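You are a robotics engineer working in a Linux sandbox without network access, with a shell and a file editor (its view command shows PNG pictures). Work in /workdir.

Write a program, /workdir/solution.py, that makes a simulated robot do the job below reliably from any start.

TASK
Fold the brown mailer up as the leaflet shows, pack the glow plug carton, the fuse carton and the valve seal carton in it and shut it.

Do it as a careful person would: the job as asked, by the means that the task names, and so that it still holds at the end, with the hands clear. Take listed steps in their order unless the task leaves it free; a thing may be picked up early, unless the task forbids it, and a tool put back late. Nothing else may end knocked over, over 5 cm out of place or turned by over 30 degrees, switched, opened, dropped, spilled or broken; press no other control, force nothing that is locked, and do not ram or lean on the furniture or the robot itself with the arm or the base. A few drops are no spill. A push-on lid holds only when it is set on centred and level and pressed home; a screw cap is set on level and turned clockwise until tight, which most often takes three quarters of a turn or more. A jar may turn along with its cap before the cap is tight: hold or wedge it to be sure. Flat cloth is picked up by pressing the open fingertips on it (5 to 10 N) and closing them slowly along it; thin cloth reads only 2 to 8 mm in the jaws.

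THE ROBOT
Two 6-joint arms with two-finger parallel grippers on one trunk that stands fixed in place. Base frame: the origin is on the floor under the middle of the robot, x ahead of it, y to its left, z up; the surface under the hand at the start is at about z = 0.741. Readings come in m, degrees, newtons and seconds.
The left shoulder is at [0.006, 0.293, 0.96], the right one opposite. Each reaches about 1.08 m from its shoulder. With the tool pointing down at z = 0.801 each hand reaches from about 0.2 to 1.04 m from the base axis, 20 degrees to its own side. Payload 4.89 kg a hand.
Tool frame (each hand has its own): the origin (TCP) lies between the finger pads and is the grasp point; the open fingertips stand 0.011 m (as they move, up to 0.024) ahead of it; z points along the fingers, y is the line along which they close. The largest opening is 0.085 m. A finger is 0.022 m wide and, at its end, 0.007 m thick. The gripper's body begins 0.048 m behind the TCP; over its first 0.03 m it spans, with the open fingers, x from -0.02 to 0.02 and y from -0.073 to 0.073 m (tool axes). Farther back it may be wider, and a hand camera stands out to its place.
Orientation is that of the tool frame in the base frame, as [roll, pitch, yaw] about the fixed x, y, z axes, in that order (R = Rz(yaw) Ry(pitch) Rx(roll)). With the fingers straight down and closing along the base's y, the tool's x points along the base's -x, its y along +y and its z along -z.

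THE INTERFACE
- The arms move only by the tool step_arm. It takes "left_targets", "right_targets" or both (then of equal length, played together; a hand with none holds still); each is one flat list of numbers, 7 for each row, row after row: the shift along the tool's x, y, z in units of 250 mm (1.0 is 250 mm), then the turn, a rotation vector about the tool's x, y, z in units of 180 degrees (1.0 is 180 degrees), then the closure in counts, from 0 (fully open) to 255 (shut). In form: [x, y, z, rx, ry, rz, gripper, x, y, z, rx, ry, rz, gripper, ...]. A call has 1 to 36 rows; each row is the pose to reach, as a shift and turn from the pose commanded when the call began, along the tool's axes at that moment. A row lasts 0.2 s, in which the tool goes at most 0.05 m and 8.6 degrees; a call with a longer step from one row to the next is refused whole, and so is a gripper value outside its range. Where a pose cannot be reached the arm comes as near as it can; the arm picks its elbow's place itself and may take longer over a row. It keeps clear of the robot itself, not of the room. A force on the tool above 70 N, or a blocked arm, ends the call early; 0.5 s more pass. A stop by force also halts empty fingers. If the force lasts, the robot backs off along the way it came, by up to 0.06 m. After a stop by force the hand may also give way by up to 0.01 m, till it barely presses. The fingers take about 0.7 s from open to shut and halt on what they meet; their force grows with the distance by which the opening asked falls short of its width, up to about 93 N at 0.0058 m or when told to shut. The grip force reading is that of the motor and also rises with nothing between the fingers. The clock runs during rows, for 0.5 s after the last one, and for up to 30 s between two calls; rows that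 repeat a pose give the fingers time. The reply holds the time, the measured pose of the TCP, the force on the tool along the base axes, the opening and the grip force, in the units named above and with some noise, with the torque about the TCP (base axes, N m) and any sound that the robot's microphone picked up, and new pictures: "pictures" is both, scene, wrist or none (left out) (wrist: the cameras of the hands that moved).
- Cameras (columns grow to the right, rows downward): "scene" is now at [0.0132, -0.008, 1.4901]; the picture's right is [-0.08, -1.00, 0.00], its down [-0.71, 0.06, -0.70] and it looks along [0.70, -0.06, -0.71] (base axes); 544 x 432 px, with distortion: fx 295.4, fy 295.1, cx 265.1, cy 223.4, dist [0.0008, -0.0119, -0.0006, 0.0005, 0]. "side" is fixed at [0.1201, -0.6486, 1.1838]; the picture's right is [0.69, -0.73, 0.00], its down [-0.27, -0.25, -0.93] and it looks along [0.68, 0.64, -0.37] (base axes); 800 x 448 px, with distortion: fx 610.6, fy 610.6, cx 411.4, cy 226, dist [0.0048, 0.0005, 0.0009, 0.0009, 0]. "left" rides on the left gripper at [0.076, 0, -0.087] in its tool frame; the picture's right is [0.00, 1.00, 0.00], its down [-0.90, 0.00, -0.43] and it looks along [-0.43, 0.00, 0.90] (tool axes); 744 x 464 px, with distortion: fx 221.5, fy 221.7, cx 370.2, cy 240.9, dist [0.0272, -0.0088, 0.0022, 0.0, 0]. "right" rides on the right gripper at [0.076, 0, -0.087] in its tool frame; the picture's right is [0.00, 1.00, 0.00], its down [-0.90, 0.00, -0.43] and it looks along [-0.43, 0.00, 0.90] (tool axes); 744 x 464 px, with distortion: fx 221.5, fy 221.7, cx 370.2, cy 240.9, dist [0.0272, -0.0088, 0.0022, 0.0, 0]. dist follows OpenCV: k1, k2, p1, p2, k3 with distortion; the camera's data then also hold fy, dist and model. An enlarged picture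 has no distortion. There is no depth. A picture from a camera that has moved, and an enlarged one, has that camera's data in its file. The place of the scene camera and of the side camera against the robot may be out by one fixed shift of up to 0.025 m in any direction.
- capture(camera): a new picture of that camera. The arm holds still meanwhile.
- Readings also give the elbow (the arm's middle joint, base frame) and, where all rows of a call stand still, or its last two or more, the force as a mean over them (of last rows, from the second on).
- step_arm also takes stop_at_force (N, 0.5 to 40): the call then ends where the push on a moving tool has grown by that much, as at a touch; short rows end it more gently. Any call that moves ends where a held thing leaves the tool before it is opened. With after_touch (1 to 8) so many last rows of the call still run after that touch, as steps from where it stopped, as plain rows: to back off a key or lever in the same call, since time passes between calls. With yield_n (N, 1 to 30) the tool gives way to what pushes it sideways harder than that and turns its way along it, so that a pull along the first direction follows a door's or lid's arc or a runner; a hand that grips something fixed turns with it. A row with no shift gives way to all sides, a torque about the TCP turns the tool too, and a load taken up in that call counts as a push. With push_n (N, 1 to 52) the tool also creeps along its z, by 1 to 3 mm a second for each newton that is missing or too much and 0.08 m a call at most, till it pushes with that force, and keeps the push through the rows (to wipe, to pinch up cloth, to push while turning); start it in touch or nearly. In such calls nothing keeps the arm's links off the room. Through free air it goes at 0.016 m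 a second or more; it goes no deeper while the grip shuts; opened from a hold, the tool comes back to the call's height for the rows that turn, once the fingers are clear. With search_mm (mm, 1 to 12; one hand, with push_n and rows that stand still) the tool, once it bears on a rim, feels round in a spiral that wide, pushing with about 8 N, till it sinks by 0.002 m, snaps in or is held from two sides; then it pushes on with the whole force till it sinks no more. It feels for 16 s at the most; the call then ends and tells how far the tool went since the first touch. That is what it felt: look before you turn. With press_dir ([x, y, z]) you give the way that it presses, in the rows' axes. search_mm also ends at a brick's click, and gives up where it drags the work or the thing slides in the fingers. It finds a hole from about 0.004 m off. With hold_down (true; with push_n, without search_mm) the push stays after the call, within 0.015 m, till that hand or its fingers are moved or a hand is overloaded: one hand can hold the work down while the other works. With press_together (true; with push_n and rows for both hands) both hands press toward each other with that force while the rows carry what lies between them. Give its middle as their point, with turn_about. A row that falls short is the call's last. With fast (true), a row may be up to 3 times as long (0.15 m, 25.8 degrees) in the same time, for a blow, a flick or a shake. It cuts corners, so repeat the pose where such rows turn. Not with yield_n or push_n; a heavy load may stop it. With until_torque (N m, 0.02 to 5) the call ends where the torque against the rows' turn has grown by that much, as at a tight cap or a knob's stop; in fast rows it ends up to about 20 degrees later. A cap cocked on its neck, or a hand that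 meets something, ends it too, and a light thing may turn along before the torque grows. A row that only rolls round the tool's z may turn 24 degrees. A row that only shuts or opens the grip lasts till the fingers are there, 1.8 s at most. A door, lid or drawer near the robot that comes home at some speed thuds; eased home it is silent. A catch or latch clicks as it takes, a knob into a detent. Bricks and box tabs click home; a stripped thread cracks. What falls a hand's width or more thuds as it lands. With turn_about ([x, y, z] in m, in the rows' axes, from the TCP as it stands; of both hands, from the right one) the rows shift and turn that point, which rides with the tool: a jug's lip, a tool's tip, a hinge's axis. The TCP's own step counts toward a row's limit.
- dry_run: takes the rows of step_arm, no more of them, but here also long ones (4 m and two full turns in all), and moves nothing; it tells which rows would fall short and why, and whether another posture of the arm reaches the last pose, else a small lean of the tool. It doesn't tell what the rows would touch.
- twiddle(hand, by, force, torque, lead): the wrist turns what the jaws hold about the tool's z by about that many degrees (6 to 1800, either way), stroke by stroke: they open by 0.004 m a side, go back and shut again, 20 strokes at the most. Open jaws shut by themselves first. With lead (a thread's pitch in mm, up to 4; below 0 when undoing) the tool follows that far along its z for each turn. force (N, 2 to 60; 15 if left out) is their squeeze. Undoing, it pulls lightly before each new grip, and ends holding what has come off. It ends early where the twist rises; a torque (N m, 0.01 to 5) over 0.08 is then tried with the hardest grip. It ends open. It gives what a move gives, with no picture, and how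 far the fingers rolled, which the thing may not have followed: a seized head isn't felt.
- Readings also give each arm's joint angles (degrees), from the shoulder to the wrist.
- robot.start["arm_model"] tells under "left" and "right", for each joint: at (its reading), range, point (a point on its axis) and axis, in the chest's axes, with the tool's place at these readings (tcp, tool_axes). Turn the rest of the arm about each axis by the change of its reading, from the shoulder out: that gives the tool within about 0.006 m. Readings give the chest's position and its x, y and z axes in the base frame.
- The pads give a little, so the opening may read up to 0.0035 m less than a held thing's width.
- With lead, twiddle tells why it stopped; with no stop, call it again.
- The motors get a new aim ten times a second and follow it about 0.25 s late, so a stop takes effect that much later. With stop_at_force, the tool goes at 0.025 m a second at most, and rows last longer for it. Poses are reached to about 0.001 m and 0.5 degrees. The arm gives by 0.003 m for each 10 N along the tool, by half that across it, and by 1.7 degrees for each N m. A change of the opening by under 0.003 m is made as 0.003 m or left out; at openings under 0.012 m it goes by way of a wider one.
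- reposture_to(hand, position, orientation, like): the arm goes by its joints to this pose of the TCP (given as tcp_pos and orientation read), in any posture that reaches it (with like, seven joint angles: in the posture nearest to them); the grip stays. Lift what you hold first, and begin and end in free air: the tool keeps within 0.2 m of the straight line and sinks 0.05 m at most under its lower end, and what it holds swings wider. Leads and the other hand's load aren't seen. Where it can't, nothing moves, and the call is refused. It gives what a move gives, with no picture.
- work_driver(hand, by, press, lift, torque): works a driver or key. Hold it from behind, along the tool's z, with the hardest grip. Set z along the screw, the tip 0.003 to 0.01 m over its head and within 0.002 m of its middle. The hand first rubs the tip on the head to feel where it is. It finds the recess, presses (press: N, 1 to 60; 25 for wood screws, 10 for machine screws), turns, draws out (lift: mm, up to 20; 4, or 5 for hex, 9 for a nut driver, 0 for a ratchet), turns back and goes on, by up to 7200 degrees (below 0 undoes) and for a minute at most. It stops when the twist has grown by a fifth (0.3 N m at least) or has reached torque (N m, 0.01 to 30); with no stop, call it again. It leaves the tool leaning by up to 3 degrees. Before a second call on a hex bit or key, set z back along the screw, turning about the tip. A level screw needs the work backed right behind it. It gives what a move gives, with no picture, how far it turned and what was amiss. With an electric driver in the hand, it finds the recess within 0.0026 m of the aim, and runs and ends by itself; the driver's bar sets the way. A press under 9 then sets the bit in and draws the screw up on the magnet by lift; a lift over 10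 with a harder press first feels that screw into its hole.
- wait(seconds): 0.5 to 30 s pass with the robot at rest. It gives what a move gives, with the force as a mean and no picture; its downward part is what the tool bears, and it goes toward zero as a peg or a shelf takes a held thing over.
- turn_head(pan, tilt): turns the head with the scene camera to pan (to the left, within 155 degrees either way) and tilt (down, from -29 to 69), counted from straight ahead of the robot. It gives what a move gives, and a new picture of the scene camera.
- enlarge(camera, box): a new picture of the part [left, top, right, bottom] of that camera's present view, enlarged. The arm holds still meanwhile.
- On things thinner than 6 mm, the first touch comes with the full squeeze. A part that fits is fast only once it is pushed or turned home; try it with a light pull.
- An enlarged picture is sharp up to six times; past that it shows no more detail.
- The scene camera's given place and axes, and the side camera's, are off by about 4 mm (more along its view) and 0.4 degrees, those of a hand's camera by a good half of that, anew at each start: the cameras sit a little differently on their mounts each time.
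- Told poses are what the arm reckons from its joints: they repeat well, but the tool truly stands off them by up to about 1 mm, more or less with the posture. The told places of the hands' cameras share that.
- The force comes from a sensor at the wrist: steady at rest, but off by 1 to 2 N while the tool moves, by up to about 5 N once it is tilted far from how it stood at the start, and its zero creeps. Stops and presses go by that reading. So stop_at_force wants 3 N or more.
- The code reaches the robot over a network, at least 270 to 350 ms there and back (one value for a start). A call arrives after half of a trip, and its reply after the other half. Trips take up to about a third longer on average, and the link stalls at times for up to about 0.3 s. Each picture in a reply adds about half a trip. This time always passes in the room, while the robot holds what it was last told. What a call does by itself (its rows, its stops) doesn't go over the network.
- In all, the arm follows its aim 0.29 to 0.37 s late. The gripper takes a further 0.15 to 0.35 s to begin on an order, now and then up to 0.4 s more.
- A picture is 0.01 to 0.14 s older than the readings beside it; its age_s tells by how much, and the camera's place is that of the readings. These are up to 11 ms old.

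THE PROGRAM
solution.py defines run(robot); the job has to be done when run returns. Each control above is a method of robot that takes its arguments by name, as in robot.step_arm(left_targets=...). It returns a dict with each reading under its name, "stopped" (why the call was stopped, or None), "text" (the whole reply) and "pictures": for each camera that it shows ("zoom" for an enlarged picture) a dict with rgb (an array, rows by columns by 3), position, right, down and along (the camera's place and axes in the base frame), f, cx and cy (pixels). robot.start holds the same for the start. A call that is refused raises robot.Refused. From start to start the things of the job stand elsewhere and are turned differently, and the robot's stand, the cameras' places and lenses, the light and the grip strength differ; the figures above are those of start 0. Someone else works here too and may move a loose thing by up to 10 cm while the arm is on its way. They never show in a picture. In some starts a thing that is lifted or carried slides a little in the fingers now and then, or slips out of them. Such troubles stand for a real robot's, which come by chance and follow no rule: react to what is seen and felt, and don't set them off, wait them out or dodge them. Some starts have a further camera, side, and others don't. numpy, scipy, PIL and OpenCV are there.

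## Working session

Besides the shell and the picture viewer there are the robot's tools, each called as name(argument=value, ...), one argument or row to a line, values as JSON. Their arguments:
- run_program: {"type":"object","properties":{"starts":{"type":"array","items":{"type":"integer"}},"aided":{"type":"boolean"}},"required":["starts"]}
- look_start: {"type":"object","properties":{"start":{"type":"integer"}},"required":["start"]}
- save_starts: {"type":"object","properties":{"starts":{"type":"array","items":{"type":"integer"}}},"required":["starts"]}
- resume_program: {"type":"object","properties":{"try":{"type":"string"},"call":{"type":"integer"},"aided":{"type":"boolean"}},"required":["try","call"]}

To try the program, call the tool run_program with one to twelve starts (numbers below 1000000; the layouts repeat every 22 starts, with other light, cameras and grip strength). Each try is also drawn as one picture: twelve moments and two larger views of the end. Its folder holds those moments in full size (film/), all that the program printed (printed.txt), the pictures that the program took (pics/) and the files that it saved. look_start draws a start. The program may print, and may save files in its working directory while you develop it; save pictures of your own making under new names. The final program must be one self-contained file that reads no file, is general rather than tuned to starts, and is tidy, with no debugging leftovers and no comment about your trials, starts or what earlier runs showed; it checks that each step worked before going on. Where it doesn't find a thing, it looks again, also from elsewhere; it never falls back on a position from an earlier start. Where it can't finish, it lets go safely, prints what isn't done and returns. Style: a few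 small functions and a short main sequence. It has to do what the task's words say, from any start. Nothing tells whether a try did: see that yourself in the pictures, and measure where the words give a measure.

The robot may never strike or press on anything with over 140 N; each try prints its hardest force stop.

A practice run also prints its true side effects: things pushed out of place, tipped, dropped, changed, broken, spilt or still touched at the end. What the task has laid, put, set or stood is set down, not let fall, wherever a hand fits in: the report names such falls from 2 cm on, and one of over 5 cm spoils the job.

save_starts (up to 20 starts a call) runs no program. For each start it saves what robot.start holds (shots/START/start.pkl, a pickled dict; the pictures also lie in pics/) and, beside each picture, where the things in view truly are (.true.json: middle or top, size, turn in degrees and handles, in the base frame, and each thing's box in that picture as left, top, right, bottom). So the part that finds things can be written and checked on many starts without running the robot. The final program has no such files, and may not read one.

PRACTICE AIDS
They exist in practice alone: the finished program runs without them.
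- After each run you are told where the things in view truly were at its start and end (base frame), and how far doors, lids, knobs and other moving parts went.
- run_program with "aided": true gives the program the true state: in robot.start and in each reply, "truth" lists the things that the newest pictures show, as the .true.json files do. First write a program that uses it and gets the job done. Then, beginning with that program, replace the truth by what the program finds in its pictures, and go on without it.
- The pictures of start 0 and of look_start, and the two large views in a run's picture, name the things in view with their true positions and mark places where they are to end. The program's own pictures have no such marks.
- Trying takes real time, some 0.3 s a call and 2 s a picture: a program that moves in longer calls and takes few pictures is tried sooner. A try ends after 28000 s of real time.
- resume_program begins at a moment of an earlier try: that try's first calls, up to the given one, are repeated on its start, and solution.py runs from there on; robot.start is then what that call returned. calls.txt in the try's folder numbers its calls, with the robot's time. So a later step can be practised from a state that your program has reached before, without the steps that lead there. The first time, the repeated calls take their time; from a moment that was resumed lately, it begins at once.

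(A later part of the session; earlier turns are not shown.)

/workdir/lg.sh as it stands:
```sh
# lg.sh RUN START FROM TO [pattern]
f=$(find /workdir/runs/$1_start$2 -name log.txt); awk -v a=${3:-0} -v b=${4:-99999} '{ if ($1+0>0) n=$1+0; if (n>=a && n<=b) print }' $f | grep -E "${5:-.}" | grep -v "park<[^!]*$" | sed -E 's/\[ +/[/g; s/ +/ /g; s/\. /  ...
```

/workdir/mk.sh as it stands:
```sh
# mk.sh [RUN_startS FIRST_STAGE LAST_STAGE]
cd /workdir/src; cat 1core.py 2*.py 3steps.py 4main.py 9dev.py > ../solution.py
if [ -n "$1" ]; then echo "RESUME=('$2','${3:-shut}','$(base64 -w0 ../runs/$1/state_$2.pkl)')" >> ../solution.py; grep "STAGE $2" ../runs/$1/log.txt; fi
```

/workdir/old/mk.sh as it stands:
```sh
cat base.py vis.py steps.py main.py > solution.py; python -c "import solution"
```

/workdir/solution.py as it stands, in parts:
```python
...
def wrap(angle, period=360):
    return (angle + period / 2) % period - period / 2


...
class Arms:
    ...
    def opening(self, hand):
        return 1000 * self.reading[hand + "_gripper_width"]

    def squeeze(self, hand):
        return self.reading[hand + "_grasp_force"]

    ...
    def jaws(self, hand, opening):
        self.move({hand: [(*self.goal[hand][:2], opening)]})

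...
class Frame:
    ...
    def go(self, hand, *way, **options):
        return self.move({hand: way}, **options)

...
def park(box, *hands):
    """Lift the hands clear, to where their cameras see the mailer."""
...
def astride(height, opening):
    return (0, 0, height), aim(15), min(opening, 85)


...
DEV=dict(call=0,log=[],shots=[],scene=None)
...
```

run_program(
  starts=[14,16,20,21],
  aided=true,
)

```text
start 14: the program ran to its end; ended at 290 s after 132 calls; force stops 0; side effects: none; picture: runs/044_start14/film.png
truly, at the start (base frame, m): brown mailer middle [0.868, 0.075, 0.741], turned 60.0 degrees; glow plug carton middle [0.846, 0.332, 0.748], turned -77.0 degrees; brown mailer inside top [0.864, 0.077, 0.742], turned 60.0 degrees; fuse carton middle [0.764, -0.259, 0.748], turned -75.0 degrees; valve seal carton middle [0.956, -0.307, 0.748], turned -37.0 degrees; brown mailer tuck flap middle [0.637, 0.208, 0.741], turned to -0.0 degrees (shut 90.0, open 0.0); brown mailer lid middle [0.711, 0.166, 0.741], turned to -0.0 degrees (shut 90.0, open 0.0); brown mailer right lid wing middle [0.768, 0.263, 0.741], turned to 0.0 degrees (shut 90.0, open 0.0); brown mailer left inner wall middle [0.764, -0.105, 0.741], turned to 0.0 degrees (shut 90.0, open 0.0); brown mailer left lid wing middle [0.655, 0.068, 0.741], turned to 0.0 degrees (shut 90.0, open 0.0); brown mailer left wall top middle [0.782, -0.073, 0.741], turned to 0.0 degrees (shut 90.0, open 0.0); brown mailer back wall middle [0.789, 0.121, 0.741], turned to -0.0 degrees (shut 90.0, open 0.0); brown mailer left back ear middle [0.73, 0.016, 0.741], turned to 0.0 degrees (shut 90.0, open 0.0); brown mailer right back ear middle [0.85, 0.224, 0.741], turned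 to 0.0 degrees (shut 90.0, open 0.0); brown mailer left outer wall middle [0.801, -0.04, 0.741], turned to -0.0 degrees (shut 90.0, open 0.0); brown mailer left front ear middle [0.885, -0.073, 0.741], turned to -0.0 degrees (shut 90.0, open 0.0)
truly, at the end (base frame, m): brown mailer middle [0.797, 0.044, 0.741], turned 13.0 degrees; glow plug carton middle [0.811, 0.471, 0.748], turned 4.0 degrees; brown mailer inside top [0.796, 0.048, 0.743], turned 13.0 degrees; fuse carton middle [0.764, -0.259, 0.748], turned -75.0 degrees; valve seal carton middle [0.956, -0.307, 0.748], turned -37.0 degrees; brown mailer tuck flap middle [0.736, 0.304, 0.741], turned to 0.1 degrees (shut 90.0, open 0.0); brown mailer lid middle [0.755, 0.22, 0.741], turned to 0.0 degrees (shut 90.0, open 0.0); brown mailer left lid wing middle [0.646, 0.194, 0.741], turned to 0.0 degrees (shut 90.0, open 0.0); brown mailer left front ear middle [0.701, -0.07, 0.741], turned to 0.8 degrees (shut 90.0, open 0.0); brown mailer right lid wing middle [0.865, 0.246, 0.741], turned to 0.0 degrees (shut 90.0, open 0.0); brown mailer back wall middle [0.776, 0.133, 0.741], turned to -0.0 degrees (shut 90.0, open 0.0); brown mailer front wall middle [0.818, -0.044, 0.741], turned to 0.0 degrees (shut 90.0, open 0.0); brown mailer left back ear middle [0.659, 0.104, 0.741], turned to 0.0 degrees (shut 90.0, open 0.0); brown mailer right back ear middle [0.893, 0.159, 0.741], turned to 0.1 degrees (shut 90.0, open 0.0); brown mailer left outer wall middle [0.667, 0.014, 0.741], turned to -0.0 degrees (shut 90.0, open 0.0); brown mailer left wall top middle [0.631, 0.005, 0.741], turned to 0.2 degrees (shut 90.0, open 0.0)
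truly, parts that move: brown mailer tuck flap turns from 90 (shut) to 0 (open) degrees: -0 at the start, -0 to 0.1 on the way, 0.1 at the end; brown mailer lid turns from 90 (shut) to 0 (open) degrees: -0 at the start, -0.8 to -0 on the way, 0 at the end; brown mailer right lid wing turns from 90 (shut) to 0 (open) degrees: 0 at the start, 0 to 0.1 on the way, 0 at the end; brown mailer left inner wall turns from 90 (shut) to 0 (open) degrees: 0 at the start, 0 to 0.1 on the way, 0 at the end; brown mailer left lid wing turns from 90 (shut) to 0 (open) degrees: 0 at the start, -2.8 to 0 on the way, 0 at the end; brown mailer left wall top turns from 90 (shut) to 0 (open) degrees: 0 at the start, -0.1 to 0.2 on the way, 0.2 at the end; brown mailer back wall turns from 90 (shut) to 0 (open) degrees: -0 at the start, -0 to 0.4 on the way, -0 at the end; brown mailer left back ear turns from 90 (shut) to 0 (open) degrees: 0 at the start, -0.1 to 0.3 on the way, 0 at the end
Not done: the blank is not at the table's edge
raise_walls 132 fw=0 bw=-0 l=0 tf=0 lfe=1 lbe=0 low=-0 lwt=0 liw=0 llw=0 rfe=0 rbe=0 row=-0 rwt=0 riw=0 rlw=0

start 16: the program ran to its end; ended at 849 s after 420 calls; force stops 1, the hardest at 74 N; side effects: post box lid is still touched; post box flap is still touched; post box right side is still touched; picture: runs/044_start16/film.png
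truly, at the start (base frame, m): brown mailer middle [0.81, -0.209, 0.738], turned 135.0 degrees; glow plug carton middle [0.834, 0.135, 0.746], turned -128.0 degrees; brown mailer inside top [0.807, -0.212, 0.739], turned 135.0 degrees; fuse carton middle [0.796, -0.557, 0.745], turned -92.0 degrees; valve seal carton middle [1.021, -0.54, 0.745], turned 58.0 degrees; brown mailer right inner wall middle [0.663, -0.062, 0.738], turned to 0.0 degrees (shut 90.0, open 0.0); brown mailer right wall top middle [0.689, -0.088, 0.738], turned to -0.0 degrees (shut 90.0, open 0.0); brown mailer right outer wall middle [0.716, -0.115, 0.738], turned to -0.0 degrees (shut 90.0, open 0.0); brown mailer tuck flap middle [0.622, -0.397, 0.738], turned to -0.0 degrees (shut 90.0, open 0.0); brown mailer right front ear middle [0.789, -0.06, 0.738], turned to -0.0 degrees (shut 90.0, open 0.0); brown mailer right lid wing middle [0.603, -0.257, 0.738], turned to 0.0 degrees (shut 90.0, open 0.0); brown mailer right back ear middle [0.662, -0.187, 0.738], turned to 0.0 degrees (shut 90.0, open 0.0); brown mailer lid middle [0.683, -0.336, 0.738], turned to -0.0 degrees (shut 90.0, open 0.0); brown mailer left lid wing middle [0.763, -0.416, 0.738], turned to 0.0 degrees (shut 90.0, open 0.0); brown mailer back wall middle [0.746, -0.273, 0.738], turned to -0.0 degrees (shut 90.0, open 0.0); brown mailer front wall middle [0.874, -0.145, 0.738], turned to 0.0 degrees (shut 90.0, open 0.0)
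truly, at the end (base frame, m): brown mailer middle [0.731, 0.14, 0.738], turned -59.0 degrees; glow plug carton middle [0.722, 0.125, 0.766], turned 122.0 degrees; brown mailer inside top [0.734, 0.142, 0.739], turned -59.0 degrees; fuse carton middle [0.754, 0.107, 0.748], turned 31.0 degrees; valve seal carton middle [0.714, 0.165, 0.748], turned 29.0 degrees; brown mailer lid middle [0.764, 0.16, 0.859], turned to 16.7 degrees (shut 90.0, open 0.0); brown mailer tuck flap middle [0.74, 0.146, 0.882], turned to 142.2 degrees (shut 90.0, open 0.0); brown mailer right wall top middle [0.779, 0.059, 0.807], turned to 84.8 degrees (shut 90.0, open 0.0); brown mailer right lid wing middle [0.788, 0.071, 0.851], turned to 86.6 degrees (shut 90.0, open 0.0); brown mailer right back ear middle [0.806, 0.074, 0.771], turned to 89.6 degrees (shut 90.0, open 0.0); brown mailer right outer wall middle [0.781, 0.055, 0.773], turned to 90.0 degrees (shut 90.0, open 0.0); brown mailer right inner wall middle [0.777, 0.062, 0.774], turned to 94.5 degrees (shut 90.0, open 0.0); brown mailer right front ear middle [0.752, 0.042, 0.771], turned to 89.6 degrees (shut 90.0, open 0.0); brown mailer left lid wing middle [0.696, 0.227, 0.851], turned to 77.6 degrees (shut 90.0, open 0.0); brown mailer back wall middle [0.779, 0.168, 0.773], turned to 91.1 degrees (shut 90.0, open 0.0); brown mailer left wall top middle [0.682, 0.222, 0.807], turned to 93.7 degrees (shut 90.0, open 0.0)
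truly, parts that move: brown mailer right inner wall turns from 90 (shut) to 0 (open) degrees: 0 at the start, 0 to 109.2 on the way, 94.5 at the end; brown mailer right wall top turns from 90 (shut) to 0 (open) degrees: -0 at the start, -0 to 86.1 on the way, 84.8 at the end; brown mailer right outer wall turns from 90 (shut) to 0 (open) degrees: -0 at the start, -0.7 to 90.3 on the way, 90 at the end; brown mailer tuck flap turns from 90 (shut) to 0 (open) degrees: -0 at the start, -0 to 146.7 on the way, 142.2 at the end; brown mailer right front ear turns from 90 (shut) to 0 (open) degrees: -0 at the start, -0 to 149.7 on the way, 89.6 at the end; brown mailer right lid wing turns from 90 (shut) to 0 (open) degrees: 0 at the start, 0 to 165.8 on the way, 86.6 at the end; brown mailer right back ear turns from 90 (shut) to 0 (open) degrees: 0 at the start, -14 to 148.6 on the way, 89.6 at the end; brown mailer lid turns from 90 (shut) to 0 (open) degrees: -0 at the start, -20.4 to 20.3 on the way, 16.7 at the end
Not done: a hand met something in its way
shut 420 l=1 tf=54 llw=78 rwt=85 riw=94

start 20: the program ran to its end; ended at 816 s after 395 calls; force stops 1, the hardest at 72 N; side effects: post box lid is still touched; post box flap is still touched; post box right side is still touched; picture: runs/044_start20/film.png
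truly, at the start (base frame, m): brown mailer middle [0.74, -0.03, 0.737], turned -93.0 degrees; glow plug carton middle [0.949, 0.365, 0.745], turned -24.0 degrees; brown mailer inside top [0.744, -0.03, 0.739], turned -93.0 degrees; fuse carton middle [0.952, -0.38, 0.743], turned -20.0 degrees; valve seal carton middle [1.042, -0.184, 0.745], turned 166.0 degrees; brown mailer left inner wall middle [0.752, 0.178, 0.737], turned to 0.0 degrees (shut 90.0, open 0.0); brown mailer left front ear middle [0.658, 0.095, 0.737], turned to -0.0 degrees (shut 90.0, open 0.0); brown mailer left wall top middle [0.75, 0.141, 0.737], turned to 0.0 degrees (shut 90.0, open 0.0); brown mailer left outer wall middle [0.748, 0.103, 0.737], turned to -0.0 degrees (shut 90.0, open 0.0); brown mailer right front ear middle [0.644, -0.145, 0.737], turned to -0.0 degrees (shut 90.0, open 0.0); brown mailer right inner wall middle [0.729, -0.237, 0.737], turned to 0.0 degrees (shut 90.0, open 0.0); brown mailer right wall top middle [0.731, -0.2, 0.737], turned to 0.0 degrees (shut 90.0, open 0.0); brown mailer front wall middle [0.65, -0.025, 0.737], turned to -0.0 degrees (shut 90.0, open 0.0); brown mailer left back ear middle [0.837, 0.085, 0.737], turned to 0.0 degrees (shut 90.0, open 0.0); brown mailer right outer wall middle [0.733, -0.162, 0.737], turned to -0.0 degrees (shut 90.0, open 0.0); brown mailer right back ear middle [0.823, -0.154, 0.737], turned to 0.0 degrees (shut 90.0, open 0.0)
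truly, at the end (base frame, m): brown mailer middle [0.756, 0.149, 0.737], turned -70.0 degrees; glow plug carton middle [0.743, 0.155, 0.766], turned -73.0 degrees; brown mailer inside top [0.76, 0.151, 0.739], turned -70.0 degrees; fuse carton middle [0.771, 0.113, 0.746], turned 19.0 degrees; valve seal carton middle [0.747, 0.183, 0.748], turned -161.0 degrees; brown mailer tuck flap middle [0.769, 0.154, 0.878], turned to 154.1 degrees (shut 90.0, open 0.0); brown mailer right wall top middle [0.788, 0.06, 0.807], turned to 83.9 degrees (shut 90.0, open 0.0); brown mailer right lid wing middle [0.797, 0.07, 0.848], turned to 86.5 degrees (shut 90.0, open 0.0); brown mailer lid middle [0.79, 0.161, 0.858], turned to 19.7 degrees (shut 90.0, open 0.0); brown mailer right back ear middle [0.817, 0.07, 0.77], turned to 89.5 degrees (shut 90.0, open 0.0); brown mailer right outer wall middle [0.789, 0.057, 0.772], turned to 89.6 degrees (shut 90.0, open 0.0); brown mailer right inner wall middle [0.787, 0.063, 0.773], turned to 95.5 degrees (shut 90.0, open 0.0); brown mailer right front ear middle [0.759, 0.049, 0.771], turned to 89.5 degrees (shut 90.0, open 0.0); brown mailer left lid wing middle [0.737, 0.243, 0.849], turned to 72.5 degrees (shut 90.0, open 0.0); brown mailer left wall top middle [0.724, 0.239, 0.806], turned to 95.1 degrees (shut 90.0, open 0.0); brown mailer back wall middle [0.809, 0.168, 0.772], turned to 91.1 degrees (shut 90.0, open 0.0)
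truly, parts that move: brown mailer left inner wall turns from 90 (shut) to 0 (open) degrees: 0 at the start, 0 to 109.2 on the way, 91.8 at the end; brown mailer left front ear turns from 90 (shut) to 0 (open) degrees: -0 at the start, -0 to 152.9 on the way, 89.5 at the end; brown mailer left wall top turns from 90 (shut) to 0 (open) degrees: 0 at the start, 0 to 95.1 on the way, 95.1 at the end; brown mailer left outer wall turns from 90 (shut) to 0 (open) degrees: -0 at the start, -0 to 90.3 on the way, 89.6 at the end; brown mailer right front ear turns from 90 (shut) to 0 (open) degrees: -0 at the start, -0 to 151.5 on the way, 89.5 at the end; brown mailer right inner wall turns from 90 (shut) to 0 (open) degrees: 0 at the start, 0 to 110 on the way, 95.5 at the end; brown mailer right wall top turns from 90 (shut) to 0 (open) degrees: 0 at the start, 0 to 87.1 on the way, 83.9 at the end; brown mailer front wall turns from 90 (shut) to 0 (open) degrees: -0 at the start, -3.6 to 132.3 on the way, 89.4 at the end
Not done: a hand met something in its way
shut 395 l=0 tf=55 llw=73 rwt=84 riw=96

start 21: the program ran to its end; ended at 789 s after 384 calls; force stops 0; side effects: post seals broken; picture: runs/044_start21/film.png
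truly, at the start (base frame, m): brown mailer middle [0.759, -0.09, 0.746], turned -64.0 degrees; glow plug carton middle [0.7, 0.256, 0.754], turned -106.0 degrees; brown mailer inside top [0.762, -0.088, 0.748], turned -64.0 degrees; fuse carton middle [0.728, -0.357, 0.752], turned -170.0 degrees; valve seal carton middle [1.036, -0.225, 0.753], turned -25.0 degrees; brown mailer right front ear middle [0.73, -0.237, 0.746], turned to -0.0 degrees (shut 90.0, open 0.0); brown mailer left inner wall middle [0.668, 0.097, 0.746], turned to 0.0 degrees (shut 90.0, open 0.0); brown mailer left wall top middle [0.684, 0.064, 0.746], turned to 0.0 degrees (shut 90.0, open 0.0); brown mailer left front ear middle [0.626, -0.021, 0.746], turned to -0.0 degrees (shut 90.0, open 0.0); brown mailer right inner wall middle [0.849, -0.278, 0.746], turned to 0.0 degrees (shut 90.0, open 0.0); brown mailer left outer wall middle [0.701, 0.03, 0.746], turned to -0.0 degrees (shut 90.0, open 0.0); brown mailer right wall top middle [0.833, -0.244, 0.746], turned to 0.0 degrees (shut 90.0, open 0.0); brown mailer right outer wall middle [0.816, -0.21, 0.746], turned to -0.0 degrees (shut 90.0, open 0.0); brown mailer front wall middle [0.677, -0.13, 0.746], turned to 0.0 degrees (shut 90.0, open 0.0); brown mailer left back ear middle [0.787, 0.057, 0.746], turned to 0.0 degrees (shut 90.0, open 0.0)
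truly, at the end (base frame, m): brown mailer middle [0.724, -0.069, 0.746], turned -90.0 degrees; glow plug carton middle [0.7, 0.256, 0.754], turned -106.0 degrees; brown mailer inside top [0.728, -0.069, 0.748], turned -90.0 degrees; fuse carton middle [0.733, -0.39, 0.752], turned -180.0 degrees; valve seal carton middle [0.854, -0.389, 0.753], turned 0.0 degrees; brown mailer tuck flap middle [0.782, -0.069, 0.956], turned to 0.1 degrees (shut 90.0, open 0.0); brown mailer right lid wing middle [0.781, -0.182, 0.87], turned to 0.8 degrees (shut 90.0, open 0.0); brown mailer right wall top middle [0.724, -0.164, 0.816], turned to 86.1 degrees (shut 90.0, open 0.0); brown mailer right front ear middle [0.692, -0.164, 0.78], turned to 89.5 degrees (shut 90.0, open 0.0); brown mailer lid middle [0.782, -0.069, 0.87], turned to 0.7 degrees (shut 90.0, open 0.0); brown mailer right outer wall middle [0.724, -0.168, 0.781], turned to 89.6 degrees (shut 90.0, open 0.0); brown mailer right inner wall middle [0.724, -0.16, 0.782], turned to 93.3 degrees (shut 90.0, open 0.0); brown mailer front wall middle [0.667, -0.069, 0.781], turned to 89.2 degrees (shut 90.0, open 0.0); brown mailer left lid wing middle [0.782, 0.043, 0.87], turned to -0.4 degrees (shut 90.0, open 0.0); brown mailer left wall top middle [0.724, 0.026, 0.816], turned to 87.7 degrees (shut 90.0, open 0.0); brown mailer right back ear middle [0.755, -0.164, 0.78], turned to 89.5 degrees (shut 90.0, open 0.0)
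truly, parts that move: brown mailer right front ear turns from 90 (shut) to 0 (open) degrees: -0 at the start, -0 to 152 on the way, 89.5 at the end; brown mailer left inner wall turns from 90 (shut) to 0 (open) degrees: 0 at the start, 0 to 109.2 on the way, 91.7 at the end; brown mailer left wall top turns from 90 (shut) to 0 (open) degrees: 0 at the start, 0 to 88.5 on the way, 87.7 at the end; brown mailer left front ear turns from 90 (shut) to 0 (open) degrees: -0 at the start, -0 to 150.8 on the way, 89.5 at the end; brown mailer right inner wall turns from 90 (shut) to 0 (open) degrees: 0 at the start, 0 to 110.6 on the way, 93.3 at the end; brown mailer left outer wall turns from 90 (shut) to 0 (open) degrees: -0 at the start, -0 to 90.1 on the way, 89.6 at the end; brown mailer right wall top turns from 90 (shut) to 0 (open) degrees: 0 at the start, 0 to 88.4 on the way, 86.1 at the end; brown mailer right outer wall turns from 90 (shut) to 0 (open) degrees: -0 at the start, -0 to 90.2 on the way, 89.6 at the end
Not done: the valve seal carton is not packed
pack 384 l=1 tf=0 llw=-0 rlw=1
```

```bash
cd /workdir; sh lg.sh 044 14 0 140 'drag_blank|LOOK' | head -70
```

```text
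4 LOOK true_box<survey moved [868 75 741] 59.6
14 LOOK true_box<survey moved [0 0 2.1] 0.6
21 LOOK true_box<look_for_cartons moved [0 0 2.1] -0.6
41 LOOK true_box<look_for_cartons moved [0 0 2.1] 0.0
42 72s visit<drag_blank | l [63.7 242.6 22.8] F[0 0 0] w60.5 g0 | r [-165.8 -34 22.7] F[0 1 0] w59.9 g0
43 74s visit<drag_blank | l [58.6 238.2 3.6] F[1 2 0] w60.5 g1 | r [-161 -29.5 3.5] F[-1 0 0] w59.9 g0
44 92s visit<drag_blank | l [195 78.3 6 ] F[2 1 2] w60.8 g0 | r [-115.1 230.1 5.1] F[0 -1 4] w59.9 g1
45 94s visit<drag_blank | l [190.4 67.8 7.9] F[1 1 1] w60.8 g0
46 95s drag_blank<lay_at_edge | l [62 240.3 7.5] F[-1 -1 2] w60.8 g0 | r [-163.6 -31.9 4.9] F[1 1 2] w59.9 g0
47 96s release<drag_blank | l [62.2 240.4 37 ] F[0 0 -2] w60.5 g0 | r [-164.5 -32.4 33.9] F[-1 0 0] w59.9 g0
51 LOOK true_box<drag_blank moved [68.2 6.9 2.1] 76.6
52 106s visit<drag_blank | l [63.6 242.3 22.9] F[1 0 0] w60.5 g0 | r [-165.5 -34.1 22.9] F[0 0 0] w59.9 g0
53 108s visit<drag_blank | l [59.1 237.6 3.4] F[2 1 -1] w60.5 g1 | r [-161 -29.2 4.2] F[-1 -1 1] w59.9 g0
54 125s visit<drag_blank | l [207.3 52 7.7] F[0 0 -1] w60.5 g0 | r [-107.6 200.3 3.8] F[-1 0 1] w59.9 g0
55 126s drag_blank<lay_at_edge | l [62.7 240.7 7.7] F[0 0 -2] w60.5 g0 | r [-164.7 -33.4 4.2] F[0 0 0] w59.9 g0
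56 128s release<drag_blank | l [62.8 240.6 37.1] F[1 0 -1] w60.5 g0 | r [-165 -33.4 33.6] F[-1 0 0] w59.9 g0
60 LOOK true_box<drag_blank moved [21.9 -2.4 2.1] 66.3
61 134s visit<drag_blank | l [63.2 243.2 23.3] F[0 0 -1] w60.5 g0 | r [-166 -33.9 22.2] F[0 0 0] w59.9 g0
62 137s visit<drag_blank | l [58.5 238.7 3.2] F[1 1 -1] w60.5 g0 | r [-161 -29.3 3.2] F[-1 0 0] w59.9 g0
63 142s visit<drag_blank | l [134.9 215.6 3.2] F[0 1 -1] w60.5 g0 | r [-164.7 53.3 5.8] F[0 1 0] w59.9 g0
64 144s drag_blank<lay_at_edge | l [-113.9 219.5 3.5] F[0 0 0] w60.5 g0 | r [-110.2 -126.6 5.7] F[0 0 0] w59.9 g0
65 145s release<drag_blank | l [-113.9 219.6 33.3] F[0 1 -1] w60.5 g0 | r [-110.8 -127.1 35.4] F[0 0 0] w59.9 g0
69 LOOK true_box<drag_blank moved [7.9 -5 2.1] 54.9
70 154s visit<drag_blank | l [62.8 243.6 23.4] F[0 0 0] w60.5 g0 | r [-165.7 -34.8 22.3] F[0 0 0] w59.9 g0
71 156s visit<drag_blank | l [58.3 238.7 4 ] F[1 0 0] w60.5 g0 | r [-160.5 -30.5 3 ] F[0 0 0] w59.9 g0
72 168s visit<drag_blank | l [227.6 97.4 6.4] F[1 1 1] w60.5 g0 | r [-116.5 124 5.2] F[0 -2 4] w60.5 g2
73 169s drag_blank<lay_at_edge | l [60.8 239.7 6.4] F[0 -2 2] w60.5 g0 | r [-163.4 -32.1 4.1] F[0 1 2] w59.9 g0
74 171s release<drag_blank | l [61.3 240.6 35.5] F[1 0 -1] w60.5 g0 | r [-163.7 -32.6 32.8] F[0 0 0] w59.9 g0
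78 LOOK true_box<drag_blank moved [-2.9 -9.8 2.1] 42.5
79 180s visit<drag_blank | l [64.8 242.5 23.6] F[0 0 0] w60.5 g0 | r [-166.3 -33.9 23.8] F[0 0 0] w59.9 g0
80 183s visit<drag_blank | l [59.6 237.5 4.4] F[0 1 0] w60.5 g0 | r [-161.8 -29.1 4.3] F[-1 0 0] w59.9 g0
81 192s visit<drag_blank | l [214.2 139.7 8.4] F[0 0 -1] w60.5 g0 | r [-131.1 94.8 5.7] F[0 0 3] w59.9 g1
82 194s drag_blank<lay_at_edge | l [62.6 241 8 ] F[0 0 -1] w60.5 g0 | r [-164.8 -32.8 5 ] F[2 0 3] w59.9 g1
83 195s release<drag_blank | l [63.1 241.3 37.7] F[0 1 -1] w60.5 g0 | r [-165 -33.1 34.5] F[-1 0 0] w59.9 g0
87 LOOK true_box<drag_blank moved [-0.5 -7.1 2.1] 40.5
88 205s visit<drag_blank | l [63.8 243 23 ] F[0 0 0] w60.5 g0 | r [-165.4 -35 22.3] F[0 0 0] w59.9 g0
89 207s visit<drag_blank | l [59.1 237.9 4 ] F[1 1 0] w60.5 g0 | r [-159.9 -30.5 3 ] F[0 0 0] w59.9 g0
90 212s visit<drag_blank | l [123.9 221.4 3.7] F[0 0 -1] w60.5 g0 | r [-129.9 27.2 5.7] F[0 1 0] w59.9 g0
91 213s drag_blank<lay_at_edge | l [-45.8 244.9 3.9] F[0 0 0] w60.5 g0 | r [-123.4 -72.1 5.9] F[0 0 0] w59.9 g0
92 215s release<drag_blank | l [-45.7 244.8 33.6] F[0 1 -1] w60.5 g0 | r [-122.9 -72.2 35.7] F[0 0 0] w59.9 g0
96 LOOK true_box<drag_blank moved [1.1 -4.7 2.1] 36.7
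97 223s visit<drag_blank | l [104.4 202.3 22.9] F[1 0 -1] w60.5 g0 | r [-166.3 -34.2 24 ] F[0 0 0] w59.9 g0
98 225s visit<drag_blank | l [99.6 197.2 3.6] F[1 1 0] w60.5 g0 | r [-160.5 -29.6 4.4] F[-1 0 0] w59.9 g0
99 232s visit<drag_blank | l [198.8 116.2 3.2] F[0 0 0] w60.5 g0 | r [-142.6 62.5 6 ] F[-1 -1 3] w59.9 g0
100 234s drag_blank<lay_at_edge | l [102.2 200.1 3.5] F[0 0 0] w60.5 g0 | r [-164.2 -31.7 5.7] F[1 1 3] w59.9 g0
101 235s release<drag_blank | l [102.7 200.2 33.2] F[0 0 -1] w60.5 g0 | r [-164.1 -32.5 34.8] F[-1 0 -1] w59.9 g0
105 LOOK true_box<drag_blank moved [-5.3 -6.4 2.1] 30.4
106 243s visit<drag_blank | l [105.1 202 23.6] F[1 0 0] w60.5 g0 | r [-166 -34.3 23.3] F[0 1 0] w59.9 g0
107 245s visit<drag_blank | l [100.7 196.7 5.1] F[1 1 0] w60.5 g0 | r [-161.6 -29.5 3.7] F[-1 0 0] w59.9 g0
108 252s visit<drag_blank | l [194 119.2 4.3] F[0 1 0] w60.5 g0 | r [-147.1 62.8 5.7] F[0 -2 4] w60.5 g1
109 253s drag_blank<lay_at_edge | l [103.7 199.8 4.7] F[0 0 -1] w60.5 g0 | r [-164.2 -31.5 5.3] F[2 0 4] w59.9 g1
110 255s release<drag_blank | l [103.3 199.7 34.8] F[0 0 -2] w60.5 g0 | r [-164.4 -32.6 34.1] F[-1 0 0] w59.9 g0
114 LOOK true_box<drag_blank moved [0.2 -3.4 2.1] 28.3
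115 263s visit<drag_blank | l [104.8 201.6 23.2] F[0 0 0] w60.5 g0 | r [-166.9 -34.1 22.3] F[-1 0 0] w59.9 g0
116 265s visit<drag_blank | l [100.2 197.3 4.4] F[1 1 0] w60.5 g0 | r [-162.4 -29.1 3.1] F[-1 0 0] w59.9 g0
117 267s visit<drag_blank | l [115.9 194 4 ] F[1 0 -1] w60.5 g0 | r [-151.8 -15.8 5.7] F[-1 1 0] w59.9 g0
118 268s drag_blank<lay_at_edge | l [15.1 225.7 4.2] F[0 0 -1] w60.5 g0 | r [-130.1 -91.4 5.7] F[-1 0 0] w59.9 g0
119 270s release<drag_blank | l [14.1 225.6 33.6] F[0 0 -1] w60.5 g0 | r [-130.6 -91.3 35.4] F[-1 0 -1] w59.9 g0
123 LOOK true_box<drag_blank moved [2.5 1.1 2.1] 25.9
124 277s visit<drag_blank | l [104.7 202.6 23.2] F[0 0 0] w60.5 g0 | r [-166.4 -34.1 22.3] F[-1 0 0] w59.9 g0
125 280s visit<drag_blank | l [99.7 197.3 3.9] F[1 0 -1] w60.5 g0 | r [-161.5 -29.4 3.7] F[-1 0 0] w59.9 g0
126 282s visit<drag_blank | l [117.2 190.9 3.2] F[0 0 -1] w60.5 g0 | r [-152.9 -14.7 5 ] F[0 2 2] w59.9 g0
127 283s drag_blank<lay_at_edge | l [23.8 227.3 4 ] F[0 0 -1] w60.5 g0 | r [-126.8 -84.7 5 ] F[2 1 4] w60.5 g0
128 285s release<drag_blank | l [24.1 227.3 33.3] F[1 0 -1] w60.5 g0 | r [-127.1 -84.9 32.9] F[-1 0 0] w59.9 g0
132 LOOK true_box<drag_blank moved [7.7 2 2.1] 24.4
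```

```bash
cd /workdir && sh lg.sh 044 16 395 430; echo; sh lg.sh 044 20 383 400
```

```text
395 804s fold_wing<fold_lid_flaps | r [164 33.2 157.5] F[1 -2 0] w60.7 g0
 assumed right lid wing
399 LOOK true_box<fold_wing moved [-1 1 2] 0.6 rlw=84
400 812s drop_wall<fold_lid_flaps | l [-95.5 -39.3 36.1] F[0 -1 0] w29.7 g0
401 813s drop_wall<fold_lid_flaps | l [-95.4 -46.7 89 ] F[0 0 -1] w29.7 g0
402 814s drop_wall<fold_lid_flaps | l [-135.3 -86.5 118.6] F[0 0 -1] w29.7 g0
406 LOOK true_box<fold_lid_flaps moved [-0 -1 2] -0.3 bw=88 fw=91 rlw=87
406 ==== STAGE shut
407 821s shut<f | r [163.4 20.1 121.7] F[0 -2 1]
408 823s press<shut | r [92.9 20.2 88.3] F[0 -2 1]
409 825s press<shut | r [93.5 20.4 74.6] F[0 -3 7]
410 826s bear<press | r [93.2 20.3 73.9] F[1 -4 13]
411 828s bear<press | r [93 20.4 73.6] F[2 -6 18]
412 829s bear<press | r [92.8 20.4 73.6] F[2 -6 20]
415 LOOK true_box<shut moved [-0 1 2] 0.3 bw=90 l=1
416 835s shut_lid<shut | l [4.2 49 245.8] F[1 0 0] w70.0 g0 | r [93 19 73.6] F[1 -6 20]
417 838s shut_lid<shut | l [4.1 49.4 186.8] F[0 -1 2] w70.4 g1 | r [92.9 19.1 73.6] F[1 -5 20]
418 840s shut_lid<shut | l [4.2 37.3 164.7] F[3 -1 3] w41.6 g1 | r [93.1 19.1 73.6] F[1 -6 20]
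419 846s shut_lid<shut | l [3.2 -24.7 116.5] F[-1 11 28] w60.5 g16 | r [91.4 17.5 69.5] F[-2 -6 13]
420 849s shut_lid<shut | l [-0.2 -43.1 108.1] F[0 -2 6] w58.1 g0 !! stopped in row 12 (left hand): the force on the tool passed its limit at 74 N (the readings are from after the stop); the commanded pose is no

383 LOOK true_box<fold_lid_flaps moved [4 2 2] 2.0 llw=73 l=3 rlw=73
383 ==== STAGE shut
384 792s shut<f | r [162.3 20.7 122.3] F[1 -1 1]
385 793s press<shut | r [92.1 21.1 87.8] F[1 -1 0]
386 796s press<shut | r [92.1 21.1 74.6] F[2 -2 8]
387 797s bear<press | r [92.1 21.1 74 ] F[2 -4 14]
388 798s bear<press | r [92.1 21.1 73.9] F[2 -4 18]
391 LOOK true_box<shut moved [0 0 2] 0.3 l=0 rlw=90
392 806s shut_lid<shut | l [4 50.6 244.6] F[1 0 0] w69.5 g0 | r [92.3 20.8 73.8] F[2 -4 18]
393 808s shut_lid<shut | l [3.7 50.4 185.3] F[-1 0 3] w70.0 g0 | r [92.3 20.8 73.9] F[2 -4 18]
394 810s shut_lid<shut | l [3.9 37.9 162.8] F[1 -1 3] w40.5 g1 | r [92.3 20.8 73.9] F[1 -4 18]
395 816s shut_lid<shut | l [2 -16 141.4] F[-1 4 4] w41.6 g2 !! stopped in row 20 (left hand): the force on the tool passed its limit at 72 N (the readings are from after the stop); the commanded pose is now the
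```

```bash
cd /workdir && sh lg.sh 044 21 15 75 | cut -c1-150 | head -70; echo; sh lg.sh 044 21 240 384 'STAGE|carton|take|!!' | cut -c1-170 | head -50
```

```text
17 29s overview<look_for_cartons | l [-347.3 -53.2 325.4] F[0 0 0] w85.1 g0 | r [13.1 -225.6 325.1] F[1 -1 0] w85.1 g0
20 LOOK true_box<look_for_cartons moved [0 0 2.1] 0.0
 carton valve seal [241.6 191.3 0.1] -51 [49 60 17] tilt 0
 carton fuse [227.3 -143.5 0.1] -16 [45 71 15] tilt 0
 carton glow plug [-337.4 96.6 0.1] 48 [28 98 17] tilt 0
edge (np.float32(0.42113224), np.float64(632.0), np.float64(1.6653345369377348e-16))
20 ==== STAGE clear_way
21 35s draw_nearer<handle | r [254.6 232.4 43.5] F[1 -1 1]
22 38s draw_nearer<handle | r [260 252.4 11.9] F[1 -1 2]
23 42s draw_nearer<handle | r [240.5 176.2 11.3] F[1 -1 2]
24 44s draw_nearer<handle | r [240.3 176.5 42.1] F[1 0 1]
25 46s draw_nearer<handle | r [199.4 18.9 199.6] F[1 0 1] w85.1 g0
27 51s overview<look_for_cartons | l [-347.2 -53.4 325.3] F[-1 0 -1] w85.1 g0 | r [13.8 -227.4 326 ] F[1 0 1] w85.1 g0
30 LOOK true_box<look_for_cartons moved [0 0 2.1] 0.0
 carton valve seal [228.4 119.9 0.1] -43 [49 60 17] tilt 0
31 56s take<handle | r [228 119.8 61 ] F[0 0 2] w85.1 g0
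33 59s take<handle | r [227.9 119.8 28 ] F[1 0 1] w69.1 g0
34 61s take<handle | r [227.7 119.9 7.6] F[1 -1 1] w69.1 g0
35 66s take<handle | r [228.1 119.8 6.7] F[1 0 1] w54.4 g0
36 67s take<handle | r [228.1 119.8 6.6] F[1 -1 1] w54.4 g0
37 69s take<handle | r [228.2 119.9 6.1] F[0 0 1] w51.5 g0
38 71s take<handle | r [228.3 120 5.7] F[1 0 1] w48.8 g1
39 73s take<handle | r [228.1 119.8 5.2] F[1 0 1] w49.9 g0 !! stopped in row 1 (right hand): the held thing left the tool; the commanded pose is now t
40 74s take<handle | l [-347.8 -54.4 325.2] F[-1 0 0] w85.1 g0 | r [228.1 119.9 5.1] F[1 0 2] w47.2 g1
41 76s take<handle | r [228.6 120.7 4.9] F[1 -1 2] w46.1 g10
42 77s take<handle | r [228.5 120.6 34.2] F[0 0 0] w46.1 g10
43 80s carry<set_down | r [310.4 -45.7 34.7] F[0 0 0] w46.1 g10
44 83s set_down<aside | r [310.4 -45.4 5 ] F[0 -1 1] w46.1 g10
45 84s set_down<aside | r [310.2 -46 5.2] F[1 -1 1] w53.1 g0
46 86s set_down<aside | r [300.5 -66.3 87.6] F[1 0 0] w53.1 g0
48 92s overview<look_for_cartons | l [-347.8 -54.3 325.1] F[-1 0 -1] w85.1 g0 | r [12.8 -227.8 324 ] F[1 0 1] w85.1 g0
51 LOOK true_box<look_for_cartons moved [0 0 2.1] 0.0
 carton valve seal [311.1 -45.1 0.1] -26 [49 60 17] tilt 0
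52 96s take<handle | r [227.1 -143.7 59.9] F[0 0 1] w85.1 g0
54 99s take<handle | r [227.4 -144.3 25.2] F[0 -1 1] w65.3 g0
55 101s take<handle | r [227.6 -143.9 7.3] F[0 0 1] w65.3 g0
56 105s take<handle | r [228 -143.4 5.5] F[0 -1 1] w51.2 g0
57 107s take<handle | r [227.6 -144 5.1] F[0 0 2] w48.3 g0
58 108s take<handle | r [227.6 -144 5.1] F[0 0 1] w48.3 g0
59 110s take<handle | r [227.6 -143.9 4.6] F[0 0 1] w45.1 g0
60 112s take<handle | r [227.6 -143.9 4.7] F[1 0 2] w44.5 g11
61 114s take<handle | r [227.8 -143.4 34.7] F[0 -1 0] w44.5 g11
62 115s carry<set_down | r [258.9 -154.6 34.3] F[0 -1 0] w44.5 g12
63 118s set_down<aside | r [259 -154.1 4.7] F[0 0 2] w44.5 g11
64 120s set_down<aside | r [258.8 -154.5 5.7] F[0 -1 1] w51.5 g0
65 122s set_down<aside | r [248.9 -174.3 87.3] F[0 -1 0] w51.5 g0
67 127s overview<look_for_cartons | l [-347.9 -54.2 325.1] F[-1 0 -1] w85.1 g0 | r [13 -226.4 324.8] F[1 0 1] w85.1 g0
70 LOOK true_box<look_for_cartons moved [0 0 2.1] 0.0
 carton fuse [259.2 -153.3 0.1] -26 [45 71 15] tilt 0
70 ==== STAGE raise_walls
71 132s visit<drag_blank | l [-166.1 -34.8 22.8] F[-1 0 0] w60.5 g0 | r [126.3 75.6 22.1] F[0 0 0] w60.5 g0
72 134s visit<drag_blank | l [-161.4 -29.8 3.9] F[0 0 0] w60.5 g0 | r [121.6 69.8 3.2] F[1 0 0] w60.5 g0
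73 141s visit<drag_blank | l [-204 -7.3 4 ] F[0 0 0] w60.5 g0 | r [93.2 -38.3 3 ] F[1 -1 1] w60.5 g0
74 142s drag_blank<lay_at_edge | l [-164.1 -32.6 4 ] F[0 1 0] w60.5 g0 | r [123.9 73.5 3.2] F[1 0 0] w60.5 g0
75 144s release<drag_blank | l [-164.1 -33 33.6] F[0 0 0] w60.5 g0 | r [124 73.5 33.1] F[0 0 0] w60.5 g0

253 ==== STAGE pack
254 550s overview<look_for_cartons | l [-268.9 -164.2 324.4] F[-1 1 -1] w85.1 g0 | r [130.2 -163.6 325.3] F[2 -1 1] w85.1 g0
257 LOOK true_box<look_for_cartons moved [0 0 1.1] 0.0
258 556s take<handle | r [321.6 128.6 60.3] F[1 0 1] w85.1 g0
260 558s take<handle | r [321.7 128.6 27 ] F[1 -2 0] w69.1 g0
261 560s take<handle | r [321.9 128.7 7.6] F[0 0 0] w69.1 g0
262 565s take<handle | r [321.6 128.4 5.7] F[1 0 1] w54.4 g0
263 567s take<handle | r [321.6 128.4 5.7] F[0 0 1] w54.4 g0
264 568s take<handle | r [321.6 128.5 5.7] F[1 0 1] w51.5 g0
265 570s take<handle | r [321.6 128.9 5.2] F[1 0 1] w48.3 g0
266 572s take<handle | r [321.6 128.9 5.2] F[1 -1 1] w48.3 g0
267 574s take<handle | r [321.6 129.1 4.3] F[1 -2 0] w44.8 g0 !! heard: crack stopped in row 1 (right hand): the held thing left the tool; the commanded pose is now the m
268 575s take<handle | l [-268.7 -164 325.5] F[-2 0 -1] w85.1 g0 | r [320.7 129.2 4.6] F[1 0 1] w44.8 g0
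269 576s take<handle | r [320.7 129.2 4.7] F[1 -1 1] w44.8 g0
270 578s take<handle | r [320.7 129.4 4.1] F[1 -1 0] w40.8 g0
271 580s take<handle | r [320.9 129.5 33.9] F[0 -1 0] w40.8 g0
273 586s overview<look_for_cartons | l [-268.7 -164.1 325.5] F[-1 0 -1] w85.1 g0 | r [130.4 -163.1 324.6] F[2 0 0] w85.1 g0
276 LOOK true_box<look_for_cartons moved [0 0 1.1] 0.0
277 591s take<handle | r [320 129.5 60.5] F[2 -1 1] w85.1 g0
279 593s take<handle | r [320 130 27.2] F[1 -1 1] w69.1 g0
280 596s take<handle | r [320 130.1 7.5] F[1 0 0] w69.1 g0
281 600s take<handle | r [319.8 129.9 6.7] F[2 0 1] w56.0 g0
282 602s take<handle | r [319.8 130.1 6.2] F[2 0 1] w53.1 g0
283 604s take<handle | r [319.8 130.2 5.7] F[2 0 1] w49.9 g1
284 605s take<handle | r [319.8 130.2 5.7] F[2 0 0] w49.9 g0
285 607s take<handle | r [319.8 130.4 5.1] F[2 0 1] w46.7 g0
286 609s take<handle | r [319.8 130.5 4.8] F[2 0 0] w44.0 g0
287 610s take<handle | r [319.8 130.5 4.8] F[2 0 1] w44.0 g0
288 612s take<handle | r [319.8 130.6 4.4] F[2 0 1] w41.3 g0
289 614s take<handle | r [319.8 130.5 33.8] F[2 0 0] w41.3 g0
291 620s overview<look_for_cartons | l [-268.7 -164.2 325.5] F[-1 1 -1] w85.1 g0 | r [129.6 -164 325.2] F[1 0 0] w85.1 g0
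294 LOOK true_box<look_for_cartons moved [0 0 1.1] 0.0
295 625s take<handle | r [320.2 127.6 59.5] F[1 -1 1] w85.1 g0
297 627s take<handle | r [320 128.4 26.7] F[1 -1 1] w69.1 g0
298 629s take<handle | r [320 128.4 6.3] F[0 0 1] w69.1 g0
299 634s take<handle | r [320 128.2 5.3] F[1 0 0] w54.7 g0
300 635s take<handle | r [320 128.2 5.3] F[1 0 0] w54.7 g0
301 637s take<handle | r [320 128.4 4.6] F[1 -1 0] w50.9 g0
302 638s take<handle | r [320 128.4 4.6] F[1 0 1] w50.9 g0
303 640s take<handle | r [320 128.5 3.9] F[1 0 0] w46.7 g0
304 641s take<handle | r [320 128.5 3.9] F[1 0 0] w46.7 g0
305 643s take<handle | r [320 128.7 3.3] F[1 0 0] w42.9 g0
306 644s take<handle | r [320 128.7 3.3] F[1 0 0] w42.9 g0
307 646s take<handle | r [320 128.6 34 ] F[1 0 0] w42.9 g0
309 652s overview<look_for_cartons | l [-268.7 -164.2 325.4] F[-1 0 -1] w85.1 g0 | r [131 -164 325.7] F[1 -1 1] w85.1 g0
312 LOOK true_box<look_for_cartons moved [0 0 1.1] 0.0
313 657s take<handle | r [319 128.8 59.4] F[1 -1 2] w85.1 g0
315 660s take<handle | r [319.1 128.3 27.2] F[1 -1 0] w69.1 g0
316 662s take<handle | r [319.1 128.6 6.8] F[0 -1 1] w69.1 g0
317 666s take<handle | r [318.9 129.4 5.5] F[0 0 1] w55.2 g0
```

```bash
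cd /workdir && cat > ex.sh <<'E'
# ex.sh RUN_startS STAGE FILE : resume state of STAGE, then run experiment(box, table) from FILE
sh /workdir/mk.sh $1 $2 $2; cat $3 >> /workdir/solution.py; echo "$2=lambda box,*r: experiment(box,DEV['table'])" >> /workdir/solution.py
E
cat > tmp/e1.py <<'E'
def experiment(box,table):
    arms=box.arms
    for carton,inc in ((box.cartons[1],2/3),(box.cartons[2],2/3)):
        hand="left" if carton.origin[1] > box.origin[1] else "right"
        carton.yaw=-90+wrap(carton.yaw+90,180)
        width,_,height=carton.size
        carton.go(hand, astride(200, 85), astride(60, 85), astride(height+10,width+20))
        carton.go(hand, astride(7, width + 20), step=4)
        carton.go(hand, astride(6, width + 8), step=0.15)
        out=[]
        for o in round(width)+np.arange(2,-7,-inc):
            arms.jaws(hand,o+3.67); a=(arms.opening(hand),arms.squeeze(hand)); arms.jaws(hand,o)
            out.append(f"{o-width:.1f}: ({a[0]-width:.1f} g{a[1]:.0f}) {arms.opening(hand)-width:.1f} g{arms.squeeze(hand):.1f}"+(' CRACK' if 'crack' in arms.reading['text'] else '')+(' stop' if arms.reading['stopped'] else ''))
        print(carton.name,carton.size,*out,sep='\n')
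        arms.jaws(hand,80); park(box,hand)
E
sh ex.sh 044_start21 clear_way tmp/e1.py; grep -h "take<" runs/04[0-4]*/log.txt runs/03[6-9]*/log.txt 2>/dev/null| grep -oE "w[0-9.]+ g[0-9]+( !! heard: crack)?( !! stopped)?" | tr '\n' ' ' | sed 's/w85[.0-9]* g[01]/\n/g' | grep -v '^ *$' | sed 's/ g0//g' | head -60
```

```text
20 ==== STAGE clear_way
 w52.4 w52.4 w39.5 w36.4 w33.6 w33.6 w31.1 g69 w31.6 g9 !! stopped w31.6 g9 
 w65.3 w65.3 w51.2 w48.3 w48.3 w45.1 g1 w44.5 g11 w44.5 g12 
 w48.3 w48.3 w34.4 w31.2 w31.2 w28.5 w27.2 g12 w27.2 g11 
 w67.3 w67.3 w54.3 w51.3 w48.3 w48.3 w46.7 g3 w46.4 g8 w46.4 g9 w84.7 w65.4 w65.0 w50.9 w47.9 w47.9 w45.2 w44.8 g5 w44.8 g5 
 w50.5 w50.5 w35.3 w35.3 w32.3 w29.6 g1 w29.3 g4 w29.3 g9 w29.3 g9 
 w52.4 w52.4 w39.5 w36.4 w33.6 w33.6 w31.1 g64 w31.1 g9 !! stopped w31.1 g9 
 w51.3 w51.3 w37.2 w34.3 w34.3 w31.7 w30.4 g4 w30.4 g10 w30.4 g11 w84.7 w84.7 w68.9 w68.9 
 w69.3 w69.3 w55.2 w52.4 w52.4 w49.3 w48.4 g10 w47.5 g1 !! stopped 
 w47.3 
 w69.3 w69.3 w56.3 w53.2 w50.4 w50.4 w48.4 g5 w48.4 g11 w48.4 g12 
 w65.1 w65.1 w52.4 w49.5 w46.4 w46.4 w44.9 g6 w44.9 g5 
 w49.3 w49.3 w34.8 w34.8 w30.8 w29.3 g5 w29.3 g6 
 w49.3 w49.3 w34.3 w34.3 w31.2 w29.7 g4 w29.3 g12 w29.3 g12 
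 w49.3 w49.3 w34.3 w34.3 w31.2 w29.3 g4 w29.3 g12 w29.3 g12 
 w68.0 w68.0 w53.7 w53.7 w49.5 w49.5 w47.3 g7 w47.3 g8 
 w68.4 w68.4 w54.3 w51.3 w51.3 w48.4 w47.3 g10 w47.3 g9 
 w52.4 w52.4 w38.5 w35.2 w35.2 w32.3 w31.2 g10 w31.2 g10 
 w52.4 w52.4 w39.5 w36.4 w33.6 w33.6 w31.1 g64 w31.1 g9 !! stopped w31.1 g9 
 w51.3 w51.3 w37.2 w34.3 w34.3 w31.7 w30.4 g5 w30.4 g5 w84.7 w72.8 w72.8 w60.1 w56.8 w56.8 w53.2 w52.8 g5 w52.4 g8 w52.4 g8 
 w68.4 w68.4 w55.2 w52.4 w49.5 w49.5 g1 w47.3 g5 w46.9 g9 w46.9 g9 
 w51.3 w51.3 w37.2 w34.3 w34.3 w31.7 w30.8 g3 w30.4 g10 w30.4 g10 
 w69.3 w69.3 w55.2 w52.4 w52.4 w49.5 w48.4 g7 w48.4 g7 
 w69.3 w69.3 w55.7 w52.4 w52.4 w49.5 w48.4 g7 w48.4 g7 
 w69.3 w69.3 w55.7 w52.4 w52.4 w49.5 w48.4 g7 w48.4 g7 
 w65.1 w65.1 w50.4 w50.4 w47.3 w44.9 g2 w44.9 g8 w44.9 g8 
 w49.3 w49.3 w34.1 w34.1 w31.2 w29.3 g5 w29.3 g12 w29.3 g12 
 w69.1 w69.1 w54.4 w54.4 w51.5 w48.8 g1 w49.9 !! stopped 
 w47.2 g1 w46.1 g10 w46.1 g10 
 w65.3 w65.3 w51.2 w48.3 w48.3 w45.1 w44.5 g11 w44.5 g11 
 w69.1 w69.1 w54.4 w54.4 w51.5 w48.3 w48.3 w44.8 !! heard: crack 
 w44.8 w44.8 w40.8 w40.8 
 w69.1 w69.1 w56.0 w53.1 w49.9 g1 w49.9 w46.7 w44.0 w44.0 w41.3 w41.3 
 w69.1 w69.1 w54.7 w54.7 w50.9 w50.9 w46.7 w46.7 w42.9 w42.9 w42.9 
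 w69.1 w69.1 w55.2 w52.5 w52.5 w49.3 w46.4 w46.4 w43.2 w40.3 w40.3 w84.8 w68.8 w68.8 w56.8 w52.8 w52.8 w48.8 w48.8 w44.8 w44.8 w40.8 w40.8 
 w69.1 w69.1 w56.3 w53.1 w50.4 w50.4 w47.2 w44.5 w44.5 w41.3 w41.3 
 w69.1 w69.1 w55.2 w52.5 w52.5 w49.3 w46.4 w46.4 w43.2 w40.3 w40.3 
 w52.4 w52.4 w36.7 w36.7 w33.9 w31.6 g3 w31.6 g13 w31.6 g12 
 w52.4 w52.4 w37.2 w37.2 w33.9 w31.6 g2 w31.6 g12 w31.6 g12 
 w51.3 w51.3 w37.2 w34.3 w34.3 w31.7 w30.4 g5 w30.4 g4 
 w65.3 w65.3 w51.2 w48.3 w48.3 w45.1 w44.5 g12 w44.5 g11 
 w48.3 w48.3 w34.4 w31.2 w31.2 w28.5 w27.2 g12 w27.2 g12 
 w52.4 w52.4 w39.5 w36.4 w33.6 w33.6 w31.1 g61 w31.6 g5 !! stopped w31.6 g4 
 w65.3 w65.3 w50.4 w50.4 w47.2 w44.8 g3 w44.5 g9 w44.5 g10 
 w48.3 w48.3 w34.4 w31.2 w31.2 w28.5 w27.2 g12 w27.2 g12 
```

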